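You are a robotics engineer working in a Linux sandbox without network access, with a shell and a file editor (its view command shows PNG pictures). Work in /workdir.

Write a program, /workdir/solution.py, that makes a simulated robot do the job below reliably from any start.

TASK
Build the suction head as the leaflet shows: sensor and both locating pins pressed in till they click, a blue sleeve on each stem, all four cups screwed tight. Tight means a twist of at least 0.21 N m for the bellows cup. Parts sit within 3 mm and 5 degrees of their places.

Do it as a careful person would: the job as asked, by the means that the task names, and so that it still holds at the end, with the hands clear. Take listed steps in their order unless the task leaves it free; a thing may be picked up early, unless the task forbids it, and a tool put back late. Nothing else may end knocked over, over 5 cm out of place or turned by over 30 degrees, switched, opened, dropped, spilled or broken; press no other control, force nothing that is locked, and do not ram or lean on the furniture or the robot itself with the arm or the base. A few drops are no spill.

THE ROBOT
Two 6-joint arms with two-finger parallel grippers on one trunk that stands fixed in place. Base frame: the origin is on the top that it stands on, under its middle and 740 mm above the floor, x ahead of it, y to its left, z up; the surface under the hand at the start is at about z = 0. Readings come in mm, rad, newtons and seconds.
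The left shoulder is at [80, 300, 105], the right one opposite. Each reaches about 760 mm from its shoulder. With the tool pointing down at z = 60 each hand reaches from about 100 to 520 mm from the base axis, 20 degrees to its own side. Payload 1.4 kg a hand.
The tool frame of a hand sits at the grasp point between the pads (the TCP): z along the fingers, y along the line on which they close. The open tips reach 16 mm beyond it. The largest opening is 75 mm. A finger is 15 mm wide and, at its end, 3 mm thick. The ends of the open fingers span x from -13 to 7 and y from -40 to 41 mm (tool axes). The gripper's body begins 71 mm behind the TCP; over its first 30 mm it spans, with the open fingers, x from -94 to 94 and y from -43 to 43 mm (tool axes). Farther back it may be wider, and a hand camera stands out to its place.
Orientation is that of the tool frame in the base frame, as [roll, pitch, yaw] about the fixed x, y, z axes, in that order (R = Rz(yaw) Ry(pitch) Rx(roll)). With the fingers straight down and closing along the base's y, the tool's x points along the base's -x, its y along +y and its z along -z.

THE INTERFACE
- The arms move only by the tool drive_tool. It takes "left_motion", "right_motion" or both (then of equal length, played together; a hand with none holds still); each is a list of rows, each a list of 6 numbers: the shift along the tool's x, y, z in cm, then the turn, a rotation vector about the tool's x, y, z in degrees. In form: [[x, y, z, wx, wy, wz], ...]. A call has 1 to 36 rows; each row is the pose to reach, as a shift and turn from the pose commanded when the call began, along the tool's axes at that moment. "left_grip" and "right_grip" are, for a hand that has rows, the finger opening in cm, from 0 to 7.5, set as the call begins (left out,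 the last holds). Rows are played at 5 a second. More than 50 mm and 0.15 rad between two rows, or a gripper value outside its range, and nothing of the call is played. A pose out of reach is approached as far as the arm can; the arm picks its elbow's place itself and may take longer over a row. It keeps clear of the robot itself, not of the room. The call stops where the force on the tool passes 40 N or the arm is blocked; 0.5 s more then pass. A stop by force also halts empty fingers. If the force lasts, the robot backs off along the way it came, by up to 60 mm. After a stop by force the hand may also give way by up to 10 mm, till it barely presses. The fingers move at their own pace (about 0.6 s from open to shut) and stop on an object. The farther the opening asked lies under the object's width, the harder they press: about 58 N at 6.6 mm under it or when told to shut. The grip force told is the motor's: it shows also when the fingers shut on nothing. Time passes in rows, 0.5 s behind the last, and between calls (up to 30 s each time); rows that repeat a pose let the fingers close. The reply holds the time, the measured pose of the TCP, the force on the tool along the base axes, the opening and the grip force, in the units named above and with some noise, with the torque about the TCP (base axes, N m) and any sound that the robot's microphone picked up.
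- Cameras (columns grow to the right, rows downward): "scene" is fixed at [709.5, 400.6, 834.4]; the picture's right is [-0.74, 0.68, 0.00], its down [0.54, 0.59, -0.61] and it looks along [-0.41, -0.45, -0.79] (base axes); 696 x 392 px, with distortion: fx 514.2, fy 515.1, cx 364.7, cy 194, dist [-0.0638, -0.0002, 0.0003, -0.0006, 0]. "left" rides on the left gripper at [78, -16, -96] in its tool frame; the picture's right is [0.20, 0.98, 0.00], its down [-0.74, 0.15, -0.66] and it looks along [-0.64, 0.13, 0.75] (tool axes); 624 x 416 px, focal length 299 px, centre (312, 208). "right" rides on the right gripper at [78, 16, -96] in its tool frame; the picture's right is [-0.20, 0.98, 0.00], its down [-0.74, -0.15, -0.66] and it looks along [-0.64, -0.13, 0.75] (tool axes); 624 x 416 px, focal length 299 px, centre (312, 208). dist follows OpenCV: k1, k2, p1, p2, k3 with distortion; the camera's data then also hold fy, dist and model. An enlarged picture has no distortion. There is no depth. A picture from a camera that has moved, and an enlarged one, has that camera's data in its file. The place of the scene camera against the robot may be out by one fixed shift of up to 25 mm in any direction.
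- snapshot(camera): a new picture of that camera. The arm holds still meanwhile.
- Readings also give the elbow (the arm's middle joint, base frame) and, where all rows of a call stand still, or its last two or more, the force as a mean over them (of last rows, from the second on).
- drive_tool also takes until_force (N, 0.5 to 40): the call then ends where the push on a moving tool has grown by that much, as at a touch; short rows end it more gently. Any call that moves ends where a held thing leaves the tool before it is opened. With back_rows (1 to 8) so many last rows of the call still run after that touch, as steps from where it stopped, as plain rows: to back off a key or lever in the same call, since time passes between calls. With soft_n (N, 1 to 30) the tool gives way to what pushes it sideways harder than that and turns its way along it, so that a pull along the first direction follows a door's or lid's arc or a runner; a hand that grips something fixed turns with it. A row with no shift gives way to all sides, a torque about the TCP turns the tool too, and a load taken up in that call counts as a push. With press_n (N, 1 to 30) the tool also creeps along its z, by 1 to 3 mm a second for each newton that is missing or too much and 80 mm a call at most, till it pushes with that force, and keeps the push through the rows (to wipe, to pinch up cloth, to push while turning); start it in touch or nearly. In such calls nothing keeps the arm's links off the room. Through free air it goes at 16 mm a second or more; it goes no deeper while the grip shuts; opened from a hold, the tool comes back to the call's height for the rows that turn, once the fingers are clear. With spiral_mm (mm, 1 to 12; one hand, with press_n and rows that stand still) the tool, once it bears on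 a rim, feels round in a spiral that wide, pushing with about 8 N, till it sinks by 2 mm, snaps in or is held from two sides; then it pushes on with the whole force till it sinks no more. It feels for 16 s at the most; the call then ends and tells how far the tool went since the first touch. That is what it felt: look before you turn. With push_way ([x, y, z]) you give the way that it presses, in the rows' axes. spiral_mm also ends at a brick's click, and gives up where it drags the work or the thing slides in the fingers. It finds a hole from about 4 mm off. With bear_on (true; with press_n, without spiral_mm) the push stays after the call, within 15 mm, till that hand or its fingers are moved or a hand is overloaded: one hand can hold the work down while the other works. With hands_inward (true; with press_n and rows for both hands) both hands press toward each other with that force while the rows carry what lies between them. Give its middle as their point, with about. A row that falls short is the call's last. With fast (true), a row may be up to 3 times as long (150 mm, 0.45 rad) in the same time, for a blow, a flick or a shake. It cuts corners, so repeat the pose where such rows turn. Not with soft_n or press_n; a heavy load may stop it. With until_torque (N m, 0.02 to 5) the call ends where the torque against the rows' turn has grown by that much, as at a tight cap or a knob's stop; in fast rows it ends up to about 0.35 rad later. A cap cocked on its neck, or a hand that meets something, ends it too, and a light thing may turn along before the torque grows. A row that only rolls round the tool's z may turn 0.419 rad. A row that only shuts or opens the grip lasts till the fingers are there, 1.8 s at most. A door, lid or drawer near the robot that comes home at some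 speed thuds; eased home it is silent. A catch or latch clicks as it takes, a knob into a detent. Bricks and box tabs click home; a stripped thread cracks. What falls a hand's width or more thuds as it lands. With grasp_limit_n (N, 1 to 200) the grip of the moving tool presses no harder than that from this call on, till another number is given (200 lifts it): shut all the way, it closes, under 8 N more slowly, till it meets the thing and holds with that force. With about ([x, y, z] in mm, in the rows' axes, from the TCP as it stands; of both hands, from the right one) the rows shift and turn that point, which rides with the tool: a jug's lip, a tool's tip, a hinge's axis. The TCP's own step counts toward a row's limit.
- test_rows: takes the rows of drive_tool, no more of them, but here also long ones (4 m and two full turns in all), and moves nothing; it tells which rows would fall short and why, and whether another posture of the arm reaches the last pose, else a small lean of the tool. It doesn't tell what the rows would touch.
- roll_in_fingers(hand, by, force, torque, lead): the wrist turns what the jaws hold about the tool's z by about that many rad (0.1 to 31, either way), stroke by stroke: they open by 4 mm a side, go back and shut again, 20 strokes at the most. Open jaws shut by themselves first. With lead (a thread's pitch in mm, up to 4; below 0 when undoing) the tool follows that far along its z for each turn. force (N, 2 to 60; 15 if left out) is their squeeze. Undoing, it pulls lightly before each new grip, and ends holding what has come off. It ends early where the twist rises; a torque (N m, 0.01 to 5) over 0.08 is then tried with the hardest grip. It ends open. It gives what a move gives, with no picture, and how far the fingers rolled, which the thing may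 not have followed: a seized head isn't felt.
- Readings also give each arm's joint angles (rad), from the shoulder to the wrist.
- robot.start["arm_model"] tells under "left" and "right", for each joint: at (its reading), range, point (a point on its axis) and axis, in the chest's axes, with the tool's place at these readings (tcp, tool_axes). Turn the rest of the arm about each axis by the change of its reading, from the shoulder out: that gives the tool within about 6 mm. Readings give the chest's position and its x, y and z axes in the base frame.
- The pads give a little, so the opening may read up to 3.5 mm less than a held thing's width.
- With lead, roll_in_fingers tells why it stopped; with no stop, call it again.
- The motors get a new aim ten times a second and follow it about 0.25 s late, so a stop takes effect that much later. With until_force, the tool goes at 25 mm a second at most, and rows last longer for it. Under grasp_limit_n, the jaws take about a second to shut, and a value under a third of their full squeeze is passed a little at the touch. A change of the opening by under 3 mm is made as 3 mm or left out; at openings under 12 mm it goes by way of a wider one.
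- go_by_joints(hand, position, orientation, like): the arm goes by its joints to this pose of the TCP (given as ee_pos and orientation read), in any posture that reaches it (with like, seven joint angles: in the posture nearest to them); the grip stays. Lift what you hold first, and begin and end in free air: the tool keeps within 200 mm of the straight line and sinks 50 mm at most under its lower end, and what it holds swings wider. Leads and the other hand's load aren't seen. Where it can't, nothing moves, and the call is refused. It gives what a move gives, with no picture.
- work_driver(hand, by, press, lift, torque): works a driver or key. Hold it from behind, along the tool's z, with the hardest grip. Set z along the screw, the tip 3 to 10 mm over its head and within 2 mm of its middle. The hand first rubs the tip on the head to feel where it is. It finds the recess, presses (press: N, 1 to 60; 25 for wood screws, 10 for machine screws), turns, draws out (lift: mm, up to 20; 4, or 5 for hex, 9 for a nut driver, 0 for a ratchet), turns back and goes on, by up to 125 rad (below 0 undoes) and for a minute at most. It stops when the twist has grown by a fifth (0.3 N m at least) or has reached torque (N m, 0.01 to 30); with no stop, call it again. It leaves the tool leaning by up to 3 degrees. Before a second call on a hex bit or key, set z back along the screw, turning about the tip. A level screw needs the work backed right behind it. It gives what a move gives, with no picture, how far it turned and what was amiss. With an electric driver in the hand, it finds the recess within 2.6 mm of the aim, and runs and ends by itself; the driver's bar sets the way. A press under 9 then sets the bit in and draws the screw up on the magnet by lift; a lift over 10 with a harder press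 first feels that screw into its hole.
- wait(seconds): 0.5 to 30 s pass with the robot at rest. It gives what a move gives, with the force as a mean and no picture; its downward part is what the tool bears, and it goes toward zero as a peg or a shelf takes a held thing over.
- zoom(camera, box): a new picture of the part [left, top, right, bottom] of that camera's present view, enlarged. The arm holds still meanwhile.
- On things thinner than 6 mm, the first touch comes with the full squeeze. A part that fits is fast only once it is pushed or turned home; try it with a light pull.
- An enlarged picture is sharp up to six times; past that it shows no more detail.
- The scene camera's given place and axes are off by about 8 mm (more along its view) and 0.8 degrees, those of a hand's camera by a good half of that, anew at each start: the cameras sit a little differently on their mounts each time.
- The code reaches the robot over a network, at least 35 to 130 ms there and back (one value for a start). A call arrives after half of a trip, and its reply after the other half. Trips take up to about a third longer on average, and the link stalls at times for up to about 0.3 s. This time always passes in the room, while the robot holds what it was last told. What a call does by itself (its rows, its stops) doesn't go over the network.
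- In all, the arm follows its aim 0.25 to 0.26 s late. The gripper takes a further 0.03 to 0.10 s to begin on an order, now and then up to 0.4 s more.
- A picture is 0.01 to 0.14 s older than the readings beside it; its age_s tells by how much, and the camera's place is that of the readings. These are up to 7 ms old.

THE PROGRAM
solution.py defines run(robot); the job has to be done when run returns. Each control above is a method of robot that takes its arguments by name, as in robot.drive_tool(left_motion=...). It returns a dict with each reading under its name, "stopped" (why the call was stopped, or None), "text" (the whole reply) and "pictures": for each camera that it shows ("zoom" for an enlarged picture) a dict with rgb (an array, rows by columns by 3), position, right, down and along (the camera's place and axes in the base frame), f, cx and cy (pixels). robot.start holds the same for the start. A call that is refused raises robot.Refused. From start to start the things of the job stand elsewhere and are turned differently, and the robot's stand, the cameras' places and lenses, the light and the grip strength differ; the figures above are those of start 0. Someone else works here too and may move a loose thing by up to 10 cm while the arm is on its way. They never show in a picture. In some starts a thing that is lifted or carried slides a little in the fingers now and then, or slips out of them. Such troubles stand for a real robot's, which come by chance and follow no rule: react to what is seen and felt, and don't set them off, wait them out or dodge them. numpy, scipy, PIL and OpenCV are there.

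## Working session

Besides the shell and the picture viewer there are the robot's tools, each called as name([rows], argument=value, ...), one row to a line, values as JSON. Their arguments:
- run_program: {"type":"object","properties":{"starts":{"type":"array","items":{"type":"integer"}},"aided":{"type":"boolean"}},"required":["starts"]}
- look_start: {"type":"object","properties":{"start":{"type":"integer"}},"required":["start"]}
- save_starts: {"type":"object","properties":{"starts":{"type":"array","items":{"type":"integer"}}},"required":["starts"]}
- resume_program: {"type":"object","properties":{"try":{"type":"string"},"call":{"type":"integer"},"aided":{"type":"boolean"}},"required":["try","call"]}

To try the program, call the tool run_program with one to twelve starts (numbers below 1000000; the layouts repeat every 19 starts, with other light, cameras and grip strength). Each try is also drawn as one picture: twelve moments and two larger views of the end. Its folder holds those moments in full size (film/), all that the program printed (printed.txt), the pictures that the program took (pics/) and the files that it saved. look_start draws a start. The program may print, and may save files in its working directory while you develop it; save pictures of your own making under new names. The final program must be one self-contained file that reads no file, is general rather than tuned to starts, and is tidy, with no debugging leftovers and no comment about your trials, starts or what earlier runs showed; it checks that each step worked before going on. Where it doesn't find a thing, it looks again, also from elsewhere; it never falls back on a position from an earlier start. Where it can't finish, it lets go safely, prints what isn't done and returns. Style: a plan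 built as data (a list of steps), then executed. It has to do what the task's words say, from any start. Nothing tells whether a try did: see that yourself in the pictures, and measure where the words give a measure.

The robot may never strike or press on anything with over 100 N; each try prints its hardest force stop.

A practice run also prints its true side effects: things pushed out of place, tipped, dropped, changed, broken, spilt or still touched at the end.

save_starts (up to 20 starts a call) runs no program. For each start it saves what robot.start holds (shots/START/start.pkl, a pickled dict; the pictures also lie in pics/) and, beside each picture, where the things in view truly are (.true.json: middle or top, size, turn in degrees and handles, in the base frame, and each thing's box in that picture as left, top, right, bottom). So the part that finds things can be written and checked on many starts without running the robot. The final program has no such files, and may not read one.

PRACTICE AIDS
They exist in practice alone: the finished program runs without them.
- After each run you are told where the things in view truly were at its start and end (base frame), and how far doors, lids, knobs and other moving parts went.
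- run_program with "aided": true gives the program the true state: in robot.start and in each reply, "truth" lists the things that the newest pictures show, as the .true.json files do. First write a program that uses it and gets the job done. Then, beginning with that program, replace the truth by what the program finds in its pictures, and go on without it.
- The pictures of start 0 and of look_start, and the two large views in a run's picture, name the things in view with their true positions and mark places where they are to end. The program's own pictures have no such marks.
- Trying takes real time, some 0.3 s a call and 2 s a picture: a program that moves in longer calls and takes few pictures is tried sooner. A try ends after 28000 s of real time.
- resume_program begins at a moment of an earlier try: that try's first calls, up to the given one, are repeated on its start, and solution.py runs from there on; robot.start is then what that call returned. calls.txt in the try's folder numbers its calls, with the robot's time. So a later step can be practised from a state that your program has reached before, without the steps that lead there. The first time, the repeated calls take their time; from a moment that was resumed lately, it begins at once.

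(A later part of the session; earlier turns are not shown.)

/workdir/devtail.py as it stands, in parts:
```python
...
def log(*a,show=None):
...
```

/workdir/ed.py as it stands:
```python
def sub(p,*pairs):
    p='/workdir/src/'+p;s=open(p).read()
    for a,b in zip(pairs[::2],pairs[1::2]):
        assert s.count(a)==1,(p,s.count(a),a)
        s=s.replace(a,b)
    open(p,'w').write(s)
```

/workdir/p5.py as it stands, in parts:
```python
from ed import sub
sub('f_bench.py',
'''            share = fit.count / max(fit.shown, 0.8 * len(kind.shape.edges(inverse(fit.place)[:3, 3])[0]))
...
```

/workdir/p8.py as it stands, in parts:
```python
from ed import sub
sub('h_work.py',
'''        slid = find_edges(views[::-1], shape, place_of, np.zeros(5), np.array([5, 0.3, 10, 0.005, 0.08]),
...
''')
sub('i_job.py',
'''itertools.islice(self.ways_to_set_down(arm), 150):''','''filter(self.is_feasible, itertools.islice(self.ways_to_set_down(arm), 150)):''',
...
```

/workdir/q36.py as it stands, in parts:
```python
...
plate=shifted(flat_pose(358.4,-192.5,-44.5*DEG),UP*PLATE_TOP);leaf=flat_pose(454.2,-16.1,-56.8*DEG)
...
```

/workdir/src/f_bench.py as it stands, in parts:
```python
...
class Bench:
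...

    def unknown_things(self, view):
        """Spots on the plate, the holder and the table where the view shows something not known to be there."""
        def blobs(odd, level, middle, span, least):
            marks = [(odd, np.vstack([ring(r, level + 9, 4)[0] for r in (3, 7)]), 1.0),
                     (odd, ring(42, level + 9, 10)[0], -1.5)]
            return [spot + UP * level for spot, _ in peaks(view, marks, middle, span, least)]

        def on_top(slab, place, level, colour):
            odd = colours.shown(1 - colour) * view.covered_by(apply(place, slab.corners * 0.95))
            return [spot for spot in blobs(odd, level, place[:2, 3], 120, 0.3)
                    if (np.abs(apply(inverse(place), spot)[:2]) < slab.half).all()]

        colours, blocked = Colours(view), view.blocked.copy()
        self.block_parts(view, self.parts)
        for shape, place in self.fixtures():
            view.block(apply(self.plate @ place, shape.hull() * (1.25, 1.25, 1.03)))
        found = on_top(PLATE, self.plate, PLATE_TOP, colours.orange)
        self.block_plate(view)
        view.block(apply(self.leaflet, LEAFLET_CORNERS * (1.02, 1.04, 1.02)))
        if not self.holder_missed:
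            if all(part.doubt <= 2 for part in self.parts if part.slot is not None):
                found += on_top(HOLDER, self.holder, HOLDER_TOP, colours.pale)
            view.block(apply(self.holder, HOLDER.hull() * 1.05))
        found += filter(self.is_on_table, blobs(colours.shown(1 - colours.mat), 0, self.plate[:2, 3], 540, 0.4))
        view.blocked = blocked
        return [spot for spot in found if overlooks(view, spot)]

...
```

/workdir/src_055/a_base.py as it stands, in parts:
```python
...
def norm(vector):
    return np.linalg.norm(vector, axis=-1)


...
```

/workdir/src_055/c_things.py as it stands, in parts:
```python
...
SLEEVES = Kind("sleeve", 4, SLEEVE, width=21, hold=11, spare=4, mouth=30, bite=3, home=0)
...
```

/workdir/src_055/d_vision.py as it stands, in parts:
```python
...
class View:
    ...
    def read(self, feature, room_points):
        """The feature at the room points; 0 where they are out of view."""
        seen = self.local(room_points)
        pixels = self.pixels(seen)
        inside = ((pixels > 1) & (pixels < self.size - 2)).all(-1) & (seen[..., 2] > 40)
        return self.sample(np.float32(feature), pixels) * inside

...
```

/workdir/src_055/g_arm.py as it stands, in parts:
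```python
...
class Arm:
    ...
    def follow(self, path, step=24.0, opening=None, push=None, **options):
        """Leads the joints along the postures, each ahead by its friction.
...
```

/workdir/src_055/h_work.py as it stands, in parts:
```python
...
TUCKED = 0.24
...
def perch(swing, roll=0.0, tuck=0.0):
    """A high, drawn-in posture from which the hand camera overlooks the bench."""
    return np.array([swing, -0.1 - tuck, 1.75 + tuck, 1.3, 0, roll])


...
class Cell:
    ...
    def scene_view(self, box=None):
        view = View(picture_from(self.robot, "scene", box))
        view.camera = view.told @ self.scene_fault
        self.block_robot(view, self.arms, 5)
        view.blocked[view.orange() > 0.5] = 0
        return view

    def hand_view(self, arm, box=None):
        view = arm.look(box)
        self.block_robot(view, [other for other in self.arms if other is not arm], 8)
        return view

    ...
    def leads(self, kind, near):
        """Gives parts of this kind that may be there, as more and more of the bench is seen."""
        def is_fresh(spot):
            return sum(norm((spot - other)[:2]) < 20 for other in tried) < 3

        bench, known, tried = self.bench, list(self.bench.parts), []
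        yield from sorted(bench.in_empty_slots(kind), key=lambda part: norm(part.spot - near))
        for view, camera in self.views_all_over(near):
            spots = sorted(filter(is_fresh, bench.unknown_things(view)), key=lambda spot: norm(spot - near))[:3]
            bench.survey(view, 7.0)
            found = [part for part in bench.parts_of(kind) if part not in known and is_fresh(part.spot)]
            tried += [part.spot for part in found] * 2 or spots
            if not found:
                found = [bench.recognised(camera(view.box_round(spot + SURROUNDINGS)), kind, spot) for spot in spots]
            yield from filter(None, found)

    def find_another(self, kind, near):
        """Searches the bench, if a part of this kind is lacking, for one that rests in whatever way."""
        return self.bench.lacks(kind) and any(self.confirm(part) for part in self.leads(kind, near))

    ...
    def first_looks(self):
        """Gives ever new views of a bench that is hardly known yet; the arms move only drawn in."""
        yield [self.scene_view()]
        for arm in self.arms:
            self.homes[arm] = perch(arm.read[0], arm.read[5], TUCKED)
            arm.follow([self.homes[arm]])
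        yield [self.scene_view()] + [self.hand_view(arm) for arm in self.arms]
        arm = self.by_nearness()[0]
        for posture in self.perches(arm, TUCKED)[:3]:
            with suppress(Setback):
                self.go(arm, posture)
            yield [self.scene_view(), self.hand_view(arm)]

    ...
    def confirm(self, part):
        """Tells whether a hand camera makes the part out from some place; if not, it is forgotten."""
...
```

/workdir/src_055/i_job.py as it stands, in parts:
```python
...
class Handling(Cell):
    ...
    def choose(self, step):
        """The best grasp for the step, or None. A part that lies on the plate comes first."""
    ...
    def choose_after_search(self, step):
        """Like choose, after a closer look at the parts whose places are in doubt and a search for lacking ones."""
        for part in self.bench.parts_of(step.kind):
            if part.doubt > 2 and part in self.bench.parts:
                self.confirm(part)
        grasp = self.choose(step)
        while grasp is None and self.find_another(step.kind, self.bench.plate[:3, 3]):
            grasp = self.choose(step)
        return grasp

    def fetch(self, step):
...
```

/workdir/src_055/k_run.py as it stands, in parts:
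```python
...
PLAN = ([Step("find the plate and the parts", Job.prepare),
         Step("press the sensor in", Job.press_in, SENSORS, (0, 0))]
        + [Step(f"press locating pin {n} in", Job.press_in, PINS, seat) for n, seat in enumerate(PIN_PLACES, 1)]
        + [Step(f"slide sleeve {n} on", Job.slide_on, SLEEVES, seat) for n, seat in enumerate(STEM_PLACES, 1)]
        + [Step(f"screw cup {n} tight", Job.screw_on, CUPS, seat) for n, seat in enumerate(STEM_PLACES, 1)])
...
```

```bash
cd /workdir && cp -r src src_064 && cat ed.py && python - <<'E'
import ed
ed.sub('h_work.py',
'''        """Gives ever new views of a bench that is hardly known yet; the arms move only drawn in."""
        yield [self.scene_view()]
        for arm in self.arms:
            self.homes[arm] = perch(arm.read[0], arm.read[5], TUCKED)
            arm.follow([self.homes[arm]])
        yield [self.scene_view()] + [self.hand_view(arm) for arm in self.arms]
''',
'''        """Gives ever new views of a bench that is hardly known yet; the arms are drawn in before they go about."""
        first = self.scene_view()
        for arm in self.arms:
            self.homes[arm] = perch(arm.read[0], arm.read[5], TUCKED)
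            arm.follow([self.homes[arm]])
        yield [first]
        yield [self.scene_view()] + [self.hand_view(arm) for arm in self.arms]
''',
'''            spots = sorted(filter(is_fresh, bench.unknown_things(view)), key=lambda spot: norm(spot - near))[:3]
''',
'''            spots = sorted(filter(is_fresh, bench.unknown_things(view, kind)), key=lambda spot: norm(spot - near))[:3]
''')
ed.sub('f_bench.py',
'''    def unknown_things(self, view):
        """Spots on the plate, the holder and the table where the view shows something not known to be there."""
        def blobs(odd, level, middle, span, least):
            marks''',
'''    def unknown_things(self, view, kind):
        """Spots on the plate, the holder and the table where the view shows what may be an unknown such part."""
        def blobs(odd, level, middle, span, least):
            odd = odd * colours.blue if kind is SLEEVES else odd
            marks''')
ed.sub('i_job.py',
'''        """Like choose, after a closer look at the parts whose places are in doubt and a search for lacking ones."""''',
'''        """Like choose, after a closer look at the parts whose places are in doubt and a search for other ones."""''',
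'''        grasp = self.choose(step)
        while grasp is None and self.find_another(step.kind, self.bench.plate[:3, 3]):
            grasp = self.choose(step)
        return grasp
''',
'''        grasp, leads = self.choose(step), self.leads(step.kind, self.bench.plate[:3, 3])
        while grasp is None and any(self.confirm(part) for part in leads):
            grasp = self.choose(step)
        return grasp
''')
E
grep -n "unknown_things" src/*.py *.py | grep -v "^final\|^solution" ; cat q36.py; cat src/d_vision.py | sed -n 1,110p
```

```text
def sub(p,*pairs):
    p='/workdir/src/'+p;s=open(p).read()
    for a,b in zip(pairs[::2],pairs[1::2]):
        assert s.count(a)==1,(p,s.count(a),a)
        s=s.replace(a,b)
    open(p,'w').write(s)
src/f_bench.py:320:    def unknown_things(self, view, kind):
src/h_work.py:172:            spots = sorted(filter(is_fresh, bench.unknown_things(view, kind)), key=lambda spot: norm(spot - near))[:3]
p4.py:48:cut('f_bench.py','    def unknown_things','    def obstacles','''    def table_spots(self):
p4.py:52:    def unknown_things(self, view):
p4.py:146:            spots = sorted(filter(is_fresh, bench.unknown_things(view)), key=lambda spot: norm(spot - near))[:3]
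exec(open('/workdir/dev.py').read())
from PIL import Image
import os
def pic(f):
    d=json.load(open(f[:-4]+'.json'));d['rgb']=np.array(Image.open(f).convert('RGB'));return d
run=sys.argv[1]
plate=shifted(flat_pose(358.4,-192.5,-44.5*DEG),UP*PLATE_TOP);leaf=flat_pose(454.2,-16.1,-56.8*DEG)
for f in sorted(glob.glob(f'runs/{run}/pics/*.png'),key=lambda f:int(os.path.basename(f).split('_')[0]))[:int(sys.argv[2])]:
    if 'zoom' in f: continue
    v=View(pic(f));b=Bench();b.plate=plate;b.leaflet=leaf
    c=Colours(v);b.block_plate(v);v.block(apply(leaf, LEAFLET_CORNERS * (1.04, 1.08, 1.02)))
    m=c.holder_marks(True)
    p,s=best_placing(v,m,plate[:2,3],450,6,np.arange(0,180,7.5)*DEG)
    p2,s2=best_placing(v,m,(594,-354),30,6,np.arange(120,156,7.5)*DEG)
    parts=[np.mean(v.read(fe, apply(p2, pts)) * w) for fe,pts,w in m]
    print(os.path.basename(f),p[:2,3],round(s,2),p2[:2,3],round(s2,2),np.round(parts,2),b.is_on_table(p[:3,3],False))


# ---------------------------------------------------------------- pictures

def picture_from(robot, camera, box=None):
    if box is None:
        return robot.snapshot(camera=camera)["pictures"][camera]
    return robot.zoom(camera=camera, box=box)["pictures"]["zoom"]


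class View:
    """One picture with its camera's data. Points are in the camera's frame unless named as room points."""

    def __init__(self, picture):
        self.rgb = np.ascontiguousarray(picture["rgb"][..., :3])
        self.f, self.centre = picture["f"], np.array([picture["cx"], picture["cy"]]) - 0.5
        if picture.get("dist") is not None:
            lens = np.array([[self.f, 0, self.centre[0]],
                             [0, picture.get("fy", self.f), self.centre[1]], [0, 0, 1]])
            ideal = np.array([[self.f, 0, self.centre[0]], [0, self.f, self.centre[1]], [0, 0, 1]])
            self.rgb = cv2.undistort(self.rgb, lens, np.array(picture["dist"], float), None, ideal)
        u, _, v = np.linalg.svd(np.array([picture["right"], picture["down"], picture["along"]]).T)
        self.told = self.camera = pose(picture["position"], u @ v)
        self.size = np.array(self.rgb.shape[1::-1])
        self.smooth = cv2.GaussianBlur(self.rgb.astype(np.float32), (0, 0), 0.9)
        self.slopes = None
        self.blocked = np.zeros(self.rgb.shape[:2], np.uint8)

    def ratio(self, upper, lower):
        """The logarithm of one colour channel over another."""
        return np.log((self.smooth[..., upper] + 8) / (self.smooth[..., lower] + 8))

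    def orange(self):
        return np.clip((self.ratio(0, 2) - 0.35) / 0.5, 0, 1)

    def coarse(self, feature, shrink):
        """A smaller view that shows a feature, 0 to 1, in place of the colours."""
        size = tuple(int(v) for v in self.size // shrink)
        crop = (slice(size[1] * shrink), slice(size[0] * shrink))
        grey = cv2.resize(np.float32(feature[crop]) * 40, size, interpolation=cv2.INTER_AREA)
        cx, cy = (self.centre + 0.5) / shrink
        right, down, along, position = self.told[:3].T
        view = View(dict(rgb=np.dstack([grey] * 3), f=self.f / shrink, cx=cx, cy=cy,
                         right=right, down=down, along=along, position=position))
        view.blocked = cv2.dilate(cv2.resize(self.blocked[crop], size), np.ones((3, 3), np.uint8))
        return view

    def pixels(self, points):
        return points[..., :2] / np.maximum(points[..., 2:], 1.0) * self.f + self.centre

    def local(self, room_points):
        return apply(inverse(self.camera), room_points)

    def sample(self, image, pixels):
        table = np.ascontiguousarray(pixels, np.float32).reshape(len(pixels), -1, 2)
        found = np.concatenate([cv2.remap(image, table[k:k + 30000], None, cv2.INTER_LINEAR,
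                                          borderMode=cv2.BORDER_REPLICATE) for k in range(0, len(table), 30000)])
        return found.reshape(pixels.shape[:-1] + image.shape[2:])

    def read(self, feature, room_points):
        """The feature at the room points; 0 where they are out of view."""
        seen = self.local(room_points)
        pixels = self.pixels(seen)
        inside = ((pixels > 1) & (pixels < self.size - 2)).all(-1) & (seen[..., 2] > 40)
        return self.sample(np.float32(feature), pixels) * inside

    def is_open(self, pixels):
        """Which pixels lie in the picture and not on the robot."""
        inside = ((pixels > 3) & (pixels < self.size - 4)).all(-1)
        cell = np.clip(pixels, 0, self.size - 1).astype(int)
        return inside & (self.blocked[cell[..., 1], cell[..., 0]] == 0)

    def covered_by(self, room_points, grow=0.0):
        """Which pixels the hull of the points covers, grown by some pixels."""
        seen, mask = self.local(room_points), np.zeros_like(self.blocked)
        if seen[:, 2].max() > 1:
            corners = cv2.convexHull(np.clip(self.pixels(seen) * 16, -2e5, 2e5).astype(np.int32))
            cv2.fillConvexPoly(mask, corners, 1, shift=4)
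            cv2.polylines(mask, [corners], True, 1, max(1, int(2 * grow)), shift=4)
        return mask

    def block(self, room_points, grow=2.0):
        self.blocked |= self.covered_by(room_points, grow)

    def box_round(self, room_points, margin=12):
        """The box of the picture that shows these points."""
        pixels = self.pixels(self.local(room_points))
        half = self.size * np.clip(((np.ptp(pixels, axis=0) / 2 + margin) / self.size).max(), 0.1, 0.5)
        middle = np.clip((pixels.min(0) + pixels.max(0)) / 2, half, self.size - half)
        return [int(v) for v in (*(middle - half), *(middle + half))]

    def block_balls(self, balls, grow):
        for centre, radius in zip(self.local(balls[:, :3]), balls[:, 3] + grow):
            pixel = self.pixels(centre)
            if centre[2] > radius and np.abs(pixel).max() < 3000:
                cv2.circle(self.blocked, (int(pixel[0]), int(pixel[1])), int(self.f * radius / centre[2]), 1, -1)

    def outline(self, place, points, tangents):
        """Pixels and normals of a shape's edges, and which of them can be seen."""
        seen = apply(place, points)
        pixels = self.pixels(seen)
        along = unit(self.pixels(apply(place, points + 0.1 * tangents)) - pixels)
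        return pixels, np.c_[-along[:, 1], along[:, 0]], self.is_open(pixels) & (seen[:, 2] > 15)

    def edge_score(self, pixels, normals):
        """How plainly the picture shows edges with these normals at these pixels, 0 to 1."""
        if self.slopes is None:
            soft = cv2.GaussianBlur(self.smooth, (0, 0), 0.9)
            du, dv = (cv2.Sobel(soft, cv2.CV_32F, *order) / 8 for order in ((1, 0), (0, 1)))
            self.slopes = np.dstack([(du * du).sum(2), (du * dv).sum(2), (dv * dv).sum(2)])
```

```bash
cd /workdir && for f in dv.py dv3.py dv4.py dv5.py dv7.py; do echo "== $f"; cat $f; done; cat build.py
```

```text
== dv.py
run=spied(run)
QUIET[0]=True
== dv3.py
QUIET[0]=True
KINDS=DROPKINDS
_drive=Arm.drive;ST={}
def drive(self,aims,opening=None,**o):
    if 'rng' not in ST:
        ST['rng']=np.random.default_rng(int(abs(self.robot.start['pictures']['scene']['position'][0])*100)+SEED);ST['todo']=list(KINDS);ST['part']=None
    r=ST['rng']
    if self.held is not None and self.held is not ST['part']:
        ST['part']=self.held;ST['left']=None
        if self.held.kind.name in ST['todo']:
            ST['todo'].remove(self.held.kind.name);ST['left']=r.uniform(25,70) if r.uniform()<.6 else r.uniform(70,260)
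    if self.held is not None and ST.get('left') is not None and opening is None:
        P=np.array([tool_of(self.hand,a)[:3,3] for a in [self.aim]+list(aims)]);d=np.cumsum(norm(np.diff(P,axis=0)))
        near=len(aims)<6 and self.tool[2,3]>75 and ST['left']<1e9 and ST.get('moved',0)>100
        if d[-1]>ST['left'] or near:
            k=min(int(np.searchsorted(d,ST['left'])),len(aims)-1);ST['left']=None;ST['moved']=0
            _drive(self,list(aims[:k+1]));_drive(self,[aims[k]]*3,self.width+8);_drive(self,[aims[k]]*4,0)
            log('! DROP',self.held.kind.name,(self.tool@self.grip)[:3,3].round(),self.width,self.heard)
            raise Stop('dropped')
        ST['left']-=d[-1];ST['moved']=ST.get('moved',0)+d[-1]
    return _drive(self,aims,opening,**o)
Arm.drive=drive
run=spied(run)
== dv4.py
DROPKINDS=["cup","sleeve"];SEED=0
del PLAN[1:4]
== dv5.py
del PLAN[1:]
run=spied(run)
QUIET[0]=True
== dv7.py
QUIET[0]=True
del PLAN[4:]
SEEN=set()
_press=Job.press_until_click;_enter=Job.enter
def press(self,arm,step,mouth):
    if step.key not in SEEN and step.seat!=(0,42):
        SEEN.add(step.key)
        for f in (2,6): self.lower(arm,mouth,12,f)
        if not self.has_clicked(): raise Setback('test: does not click')
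        return
    return _press(self,arm,step,mouth)
def enter(self,step):
    if step.seat==(0,42) and step.key not in SEEN:
        SEEN.add(step.key)
        arm=self.fetch(step);mouth=self.line_up(arm,step,4.5);self.lower(arm,mouth,5.0,force=1.0)
        return arm,mouth
    return _enter(self,step)
Job.press_until_click=press;Job.enter=enter
run=spied(run)
import glob,sys
src=''.join(open(f).read() for f in sorted(glob.glob('/workdir/src/*.py')))
if sys.argv[1:]==['final']: src=''.join(l for l in src.splitlines(True) if '#DEV' not in l)
else: src+=open('/workdir/devtail.py').read()+''.join(open(f).read() for f in sys.argv[1:])
open('/workdir/solution.py','w').write(src)
```

```bash
cd /workdir && cat > dv10.py <<'E'
DROPKINDS=["sleeve"];SEED=3
del PLAN[1:4]
del PLAN[5:]
E
python build.py dv10.py dv3.py && python -c "import solution"
```

```text
(no output)
```

run_program(starts=[491,484,472,413,415,420,426,431])

```text
start 491: the program ran to its end; ended at 377 s after 243 calls; force stops 0; side effects: none; picture: runs/066_start491/film.png
truly, at the start (base frame, mm): spacer sleeve middle [218.0, -185.0, 11.0], turned -41.0 degrees; spacer sleeve middle [156.0, -136.0, 11.0], turned -82.0 degrees; spacer sleeve middle [329.0, -302.0, 11.0], turned -56.0 degrees; spacer sleeve middle [368.0, -341.0, 11.0], turned -34.0 degrees; bellows cup middle [71.0, -103.0, 19.0], turned -111.0 degrees; bellows cup middle [169.0, 20.0, 19.0], turned -126.0 degrees; bellows cup middle [425.0, -510.0, 19.0], turned -168.0 degrees; bellows cup middle [509.0, -383.0, 19.0], turned -165.0 degrees; locating pin middle [553.0, -318.0, 37.0], turned -132.0 degrees; locating pin middle [635.0, -391.0, 37.0], turned -132.0 degrees; part sensor middle [594.0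, -354.0, 36.0], turned -132.0 degrees; leaflet middle [456.0, -16.0, 133.0], turned -57.0 degrees
truly, at the end (base frame, mm): spacer sleeve middle [432.0, -215.0, 69.0], turned 95.0 degrees; spacer sleeve middle [285.0, -170.0, 69.0], turned -99.0 degrees; spacer sleeve middle [382.0, -266.0, 69.0], turned 63.0 degrees; spacer sleeve middle [336.0, -119.0, 69.0], turned 59.0 degrees; bellows cup middle [71.0, -103.0, 19.0], turned -111.0 degrees; bellows cup middle [169.0, 20.0, 19.0], turned -126.0 degrees; bellows cup middle [425.0, -510.0, 19.0], turned -168.0 degrees; bellows cup middle [509.0, -383.0, 19.0], turned -165.0 degrees; locating pin middle [553.0, -318.0, 37.0], turned -132.0 degrees; locating pin middle [635.0, -391.0, 37.0], turned -132.0 degrees; part sensor middle [594.0, -354.0, 36.0], turned -132.0 degrees; leaflet middle [456.0, -16.0, 133.0], turned -57.0 degrees; pin holder middle [594.0, -354.0, 10.0], turned -42.0 degrees
! DROP sleeve [ 157. -137.   65.] 0.00 
SETBACK sleeve (-68, -36) dropped
Trying again to slide sleeve 1 on: dropped.
lost 0.00 [-114.92  -65.63  -23.16] 
The suction head is built.
cpu 61 calls 243

start 484: the program ran to its end; ended at 361 s after 240 calls; force stops 0; side effects: none; picture: runs/066_start484/film.png
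truly, at the start (base frame, mm): spacer sleeve middle [226.0, -154.0, 11.0], turned -63.0 degrees; spacer sleeve middle [322.0, -45.0, 11.0], turned -62.0 degrees; spacer sleeve middle [443.0, -289.0, 11.0], turned -78.0 degrees; spacer sleeve middle [417.0, -380.0, 11.0], turned -83.0 degrees; bellows cup middle [247.0, -29.0, 19.0], turned -117.0 degrees; bellows cup middle [128.0, 9.0, 19.0], turned -170.0 degrees; bellows cup middle [456.0, -435.0, 19.0], turned -163.0 degrees; bellows cup middle [553.0, -417.0, 19.0], turned -129.0 degrees; locating pin middle [509.0, -256.0, 37.0], turned -140.0 degrees; locating pin middle [580.0, -340.0, 37.0], turned -140.0 degrees; part sensor middle [544.0, -298.0, 36.0], turned -140.0 degrees; leaflet middle [586.0, -51.0, 133.0], turned -41.0 degrees
truly, at the end (base frame, mm): spacer sleeve middle [382.0, -266.0, 69.0], turned 158.0 degrees; spacer sleeve middle [337.0, -118.0, 69.0], turned -128.0 degrees; spacer sleeve middle [432.0, -215.0, 69.0], turned 109.0 degrees; spacer sleeve middle [286.0, -170.0, 69.0], turned 20.0 degrees; bellows cup middle [247.0, -29.0, 19.0], turned -117.0 degrees; bellows cup middle [128.0, 9.0, 19.0], turned -170.0 degrees; bellows cup middle [456.0, -435.0, 19.0], turned -163.0 degrees; bellows cup middle [553.0, -417.0, 19.0], turned -129.0 degrees; locating pin middle [509.0, -256.0, 37.0], turned -140.0 degrees; locating pin middle [580.0, -340.0, 37.0], turned -140.0 degrees; part sensor middle [544.0, -298.0, 36.0], turned -140.0 degrees; leaflet middle [586.0, -51.0, 133.0], turned -41.0 degrees; pin holder middle [544.0, -298.0, 10.0], turned -50.0 degrees
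! DROP sleeve [ 367. -241.  122.] 0.00 
SETBACK sleeve (-68, -36) dropped
Trying again to slide sleeve 1 on: dropped.
lost 0.00 [108.16   6.13  34.38] 
! slid [-1.77 -0.24 -0.02] [0.09 0.07] 0.79 0.81 #77
The suction head is built.
cpu 59 calls 240

start 472: the program ran to its end; ended at 404 s after 255 calls; force stops 0; side effects: none; picture: runs/066_start472/film.png
truly, at the start (base frame, mm): spacer sleeve middle [218.0, -185.0, 11.0], turned -41.0 degrees; spacer sleeve middle [156.0, -136.0, 11.0], turned -82.0 degrees; spacer sleeve middle [329.0, -302.0, 11.0], turned -56.0 degrees; spacer sleeve middle [368.0, -341.0, 11.0], turned -34.0 degrees; bellows cup middle [71.0, -103.0, 19.0], turned -111.0 degrees; bellows cup middle [169.0, 20.0, 19.0], turned -126.0 degrees; bellows cup middle [425.0, -510.0, 19.0], turned -168.0 degrees; bellows cup middle [509.0, -383.0, 19.0], turned -165.0 degrees; locating pin middle [553.0, -318.0, 37.0], turned -132.0 degrees; locating pin middle [635.0, -391.0, 37.0], turned -132.0 degrees; part sensor middle [594.0, -354.0, 36.0], turned -132.0 degrees; leaflet middle [456.0, -16.0, 133.0], turned -57.0 degrees
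truly, at the end (base frame, mm): spacer sleeve middle [433.0, -214.0, 69.0], turned -73.0 degrees; spacer sleeve middle [285.0, -169.0, 69.0], turned -101.0 degrees; spacer sleeve middle [382.0, -266.0, 69.0], turned 63.0 degrees; spacer sleeve middle [336.0, -118.0, 69.0], turned 59.0 degrees; bellows cup middle [71.0, -103.0, 19.0], turned -111.0 degrees; bellows cup middle [169.0, 20.0, 19.0], turned -126.0 degrees; bellows cup middle [425.0, -510.0, 19.0], turned -168.0 degrees; bellows cup middle [509.0, -383.0, 19.0], turned -165.0 degrees; locating pin middle [553.0, -318.0, 37.0], turned -132.0 degrees; locating pin middle [635.0, -391.0, 37.0], turned -132.0 degrees; part sensor middle [594.0, -354.0, 36.0], turned -132.0 degrees; leaflet middle [456.0, -16.0, 133.0], turned -57.0 degrees; pin holder middle [594.0, -354.0, 10.0], turned -42.0 degrees
! DROP sleeve [ 155. -135.   40.] 0.00 
SETBACK sleeve (-68, -36) dropped
Trying again to slide sleeve 1 on: dropped.
lost 0.00 [-117.41  -65.22  -47.19] 
The suction head is built.
cpu 92 calls 255

start 413: the program ran to its end; ended at 341 s after 220 calls; force stops 0; side effects: none; picture: runs/066_start413/film.png
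truly, at the start (base frame, mm): spacer sleeve middle [263.0, -201.0, 11.0], turned -44.0 degrees; spacer sleeve middle [161.0, -112.0, 11.0], turned -76.0 degrees; spacer sleeve middle [373.0, -405.0, 11.0], turned -69.0 degrees; spacer sleeve middle [435.0, -376.0, 11.0], turned -76.0 degrees; bellows cup middle [84.0, -90.0, 19.0], turned -157.0 degrees; bellows cup middle [252.0, -8.0, 19.0], turned -168.0 degrees; bellows cup middle [361.0, -497.0, 19.0], turned -100.0 degrees; bellows cup middle [456.0, -445.0, 19.0], turned -153.0 degrees; locating pin middle [475.0, -221.0, 37.0], turned -104.0 degrees; locating pin middle [581.0, -248.0, 37.0], turned -104.0 degrees; part sensor middle [528.0, -234.0, 36.0], turned -104.0 degrees; pin holder middle [528.0, -234.0, 10.0], turned -14.0 degrees; leaflet middle [535.0, 19.0, 133.0], turned -43.0 degrees
truly, at the end (base frame, mm): spacer sleeve middle [432.0, -215.0, 69.0], turned -22.0 degrees; spacer sleeve middle [381.0, -266.0, 69.0], turned 175.0 degrees; spacer sleeve middle [336.0, -118.0, 69.0], turned -70.0 degrees; spacer sleeve middle [285.0, -169.0, 69.0], turned -46.0 degrees; bellows cup middle [84.0, -90.0, 19.0], turned -157.0 degrees; bellows cup middle [252.0, -8.0, 19.0], turned -168.0 degrees; bellows cup middle [361.0, -497.0, 19.0], turned -100.0 degrees; bellows cup middle [456.0, -445.0, 19.0], turned -153.0 degrees; locating pin middle [475.0, -221.0, 37.0], turned -104.0 degrees; locating pin middle [581.0, -248.0, 37.0], turned -104.0 degrees; part sensor middle [528.0, -234.0, 36.0], turned -104.0 degrees; pin holder middle [528.0, -234.0, 10.0], turned -14.0 degrees; leaflet middle [535.0, 19.0, 133.0], turned -43.0 degrees
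! DROP sleeve [ 208. -122.   93.] 0.00 : thud
SETBACK sleeve (-68, -36) dropped
Trying again to slide sleeve 1 on: dropped.
lost 0.00 [-88.51 -20.05   5.47] : thud
The suction head is built.
cpu 62 calls 220

start 415: the program ran to its end; ended at 331 s after 215 calls; force stops 0; side effects: none; picture: runs/066_start415/film.png
truly, at the start (base frame, mm): spacer sleeve middle [218.0, -185.0, 11.0], turned -41.0 degrees; spacer sleeve middle [156.0, -136.0, 11.0], turned -82.0 degrees; spacer sleeve middle [329.0, -302.0, 11.0], turned -56.0 degrees; spacer sleeve middle [368.0, -341.0, 11.0], turned -34.0 degrees; bellows cup middle [169.0, 20.0, 19.0], turned -126.0 degrees; bellows cup middle [425.0, -510.0, 19.0], turned -168.0 degrees; bellows cup middle [509.0, -383.0, 19.0], turned -165.0 degrees; locating pin middle [553.0, -318.0, 37.0], turned -132.0 degrees; locating pin middle [635.0, -391.0, 37.0], turned -132.0 degrees; part sensor middle [594.0, -354.0, 36.0], turned -132.0 degrees; leaflet middle [456.0, -16.0, 133.0], turned -57.0 degrees
truly, at the end (base frame, mm): spacer sleeve middle [432.0, -215.0, 69.0], turned 110.0 degrees; spacer sleeve middle [286.0, -169.0, 69.0], turned -100.0 degrees; spacer sleeve middle [382.0, -265.0, 69.0], turned 63.0 degrees; spacer sleeve middle [336.0, -118.0, 69.0], turned 100.0 degrees; bellows cup middle [71.0, -103.0, 19.0], turned -111.0 degrees; bellows cup middle [169.0, 20.0, 19.0], turned -126.0 degrees; bellows cup middle [425.0, -510.0, 19.0], turned -168.0 degrees; bellows cup middle [509.0, -383.0, 19.0], turned -165.0 degrees; locating pin middle [553.0, -318.0, 37.0], turned -132.0 degrees; locating pin middle [635.0, -391.0, 37.0], turned -132.0 degrees; part sensor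 middle [594.0, -354.0, 36.0], turned -132.0 degrees; leaflet middle [456.0, -16.0, 133.0], turned -57.0 degrees
! DROP sleeve [ 156. -135.   32.] 0.00 
SETBACK sleeve (-68, -36) dropped
Trying again to slide sleeve 1 on: dropped.
lost 0.00 [-117.34  -65.3   -55.54] 
The suction head is built.
cpu 47 calls 215

start 420: the program ran to its end; ended at 330 s after 222 calls; force stops 0; side effects: none; picture: runs/066_start420/film.png
truly, at the start (base frame, mm): spacer sleeve middle [222.0, -119.0, 11.0], turned -46.0 degrees; spacer sleeve middle [286.0, -8.0, 11.0], turned -46.0 degrees; spacer sleeve middle [368.0, -359.0, 11.0], turned -51.0 degrees; spacer sleeve middle [434.0, -344.0, 11.0], turned -47.0 degrees; bellows cup middle [65.0, -66.0, 19.0], turned -127.0 degrees; bellows cup middle [200.0, 16.0, 19.0], turned -150.0 degrees; bellows cup middle [415.0, -467.0, 19.0], turned -100.0 degrees; bellows cup middle [570.0, -404.0, 19.0], turned -159.0 degrees; locating pin middle [490.0, -239.0, 37.0], turned -133.0 degrees; locating pin middle [570.0, -313.0, 37.0], turned -133.0 degrees; part sensor middle [530.0, -276.0, 36.0], turned -133.0 degrees; leaflet middle [490.0, 12.0, 133.0], turned -49.0 degrees
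truly, at the end (base frame, mm): spacer sleeve middle [381.0, -266.0, 69.0], turned -147.0 degrees; spacer sleeve middle [432.0, -215.0, 69.0], turned -43.0 degrees; spacer sleeve middle [336.0, -119.0, 69.0], turned 17.0 degrees; spacer sleeve middle [285.0, -170.0, 69.0], turned 4.0 degrees; bellows cup middle [65.0, -66.0, 19.0], turned -127.0 degrees; bellows cup middle [200.0, 16.0, 19.0], turned -150.0 degrees; bellows cup middle [415.0, -467.0, 19.0], turned -100.0 degrees; bellows cup middle [570.0, -404.0, 19.0], turned -159.0 degrees; locating pin middle [490.0, -239.0, 37.0], turned -133.0 degrees; locating pin middle [570.0, -313.0, 37.0], turned -133.0 degrees; part sensor middle [530.0, -276.0, 36.0], turned -133.0 degrees; leaflet middle [490.0, 12.0, 133.0], turned -49.0 degrees; pin holder middle [530.0, -276.0, 10.0], turned -43.0 degrees
! DROP sleeve [ 436. -345.   55.] 0.00 
SETBACK sleeve (-68, -36) dropped
Trying again to slide sleeve 1 on: dropped.
lost 0.00 [228.13 -16.93 -32.99] 
The suction head is built.
cpu 47 calls 222

start 426: the program ran to its end; ended at 347 s after 232 calls; force stops 0; side effects: none; picture: runs/066_start426/film.png
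truly, at the start (base frame, mm): spacer sleeve middle [251.0, -24.0, 11.0], turned -82.0 degrees; spacer sleeve middle [319.0, -12.0, 11.0], turned -61.0 degrees; spacer sleeve middle [376.0, -442.0, 11.0], turned -26.0 degrees; spacer sleeve middle [398.0, -361.0, 11.0], turned -8.0 degrees; bellows cup middle [127.0, -66.0, 19.0], turned -119.0 degrees; bellows cup middle [158.0, -196.0, 19.0], turned -109.0 degrees; bellows cup middle [425.0, -483.0, 19.0], turned -104.0 degrees; bellows cup middle [570.0, -387.0, 19.0], turned -152.0 degrees; locating pin middle [487.0, -178.0, 37.0], turned -151.0 degrees; locating pin middle [540.0, -274.0, 37.0], turned -151.0 degrees; part sensor middle [513.0, -226.0, 36.0], turned -151.0 degrees; leaflet middle [560.0, 0.0, 133.0], turned -46.0 degrees
truly, at the end (base frame, mm): spacer sleeve middle [286.0, -169.0, 69.0], turned -121.0 degrees; spacer sleeve middle [381.0, -266.0, 69.0], turned -155.0 degrees; spacer sleeve middle [432.0, -215.0, 69.0], turned -160.0 degrees; spacer sleeve middle [336.0, -119.0, 69.0], turned 81.0 degrees; bellows cup middle [127.0, -66.0, 19.0], turned -119.0 degrees; bellows cup middle [158.0, -196.0, 19.0], turned -109.0 degrees; bellows cup middle [425.0, -483.0, 19.0], turned -104.0 degrees; bellows cup middle [570.0, -387.0, 19.0], turned -152.0 degrees; locating pin middle [487.0, -178.0, 37.0], turned -151.0 degrees; locating pin middle [540.0, -274.0, 37.0], turned -151.0 degrees; part sensor middle [513.0, -226.0, 36.0], turned -151.0 degrees; leaflet middle [560.0, 0.0, 133.0], turned -46.0 degrees; pin holder middle [513.0, -226.0, 10.0], turned -61.0 degrees
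! DROP sleeve [ 392. -325.   91.] 0.00 
SETBACK sleeve (-68, -36) dropped
Trying again to slide sleeve 1 on: dropped.
lost 0.00 [185.14 -34.45   3.37] 
The suction head is built.
cpu 47 calls 232

start 431: the program ran to its end; ended at 442 s after 252 calls; force stops 0; side effects: none; picture: runs/066_start431/film.png
truly, at the start (base frame, mm): spacer sleeve middle [201.0, -177.0, 11.0], turned -70.0 degrees; spacer sleeve middle [249.0, -192.0, 11.0], turned -12.0 degrees; spacer sleeve middle [308.0, -381.0, 11.0], turned -26.0 degrees; spacer sleeve middle [500.0, -329.0, 11.0], turned -42.0 degrees; bellows cup middle [151.0, -199.0, 19.0], turned -117.0 degrees; bellows cup middle [120.0, -88.0, 19.0], turned -133.0 degrees; bellows cup middle [460.0, -494.0, 19.0], turned -172.0 degrees; bellows cup middle [543.0, -447.0, 19.0], turned -140.0 degrees; locating pin middle [581.0, -270.0, 37.0], turned -131.0 degrees; locating pin middle [664.0, -342.0, 37.0], turned -131.0 degrees; part sensor middle [623.0, -306.0, 36.0], turned -131.0 degrees; leaflet middle [433.0, -17.0, 133.0], turned -32.0 degrees
truly, at the end (base frame, mm): spacer sleeve middle [381.0, -266.0, 69.0], turned -159.0 degrees; spacer sleeve middle [433.0, -215.0, 69.0], turned 5.0 degrees; spacer sleeve middle [286.0, -169.0, 69.0], turned 33.0 degrees; spacer sleeve middle [336.0, -118.0, 69.0], turned 22.0 degrees; bellows cup middle [151.0, -199.0, 19.0], turned -117.0 degrees; bellows cup middle [120.0, -88.0, 19.0], turned -133.0 degrees; bellows cup middle [460.0, -494.0, 19.0], turned -172.0 degrees; bellows cup middle [543.0, -447.0, 19.0], turned -140.0 degrees; locating pin middle [581.0, -270.0, 37.0], turned -131.0 degrees; locating pin middle [664.0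, -342.0, 37.0], turned -131.0 degrees; part sensor middle [623.0, -306.0, 36.0], turned -131.0 degrees; leaflet middle [433.0, -17.0, 133.0], turned -32.0 degrees
! DROP sleeve [ 310. -383.   25.] 0.00 
SETBACK sleeve (-68, -36) dropped
Trying again to slide sleeve 1 on: dropped.
lost 0.00 [ 167.57 -134.6   -62.77] 
The suction head is built.
cpu 98 calls 252
```

```bash
cd /workdir && python build.py final && python lint.py; cp solution.py final_067.py; wc -l solution.py; grep -c "DEV\|log(" solution.py
```

```text
undefined []
unused ['run']
unknown attrs []
lines 2464 long 0
2464 solution.py
2
```

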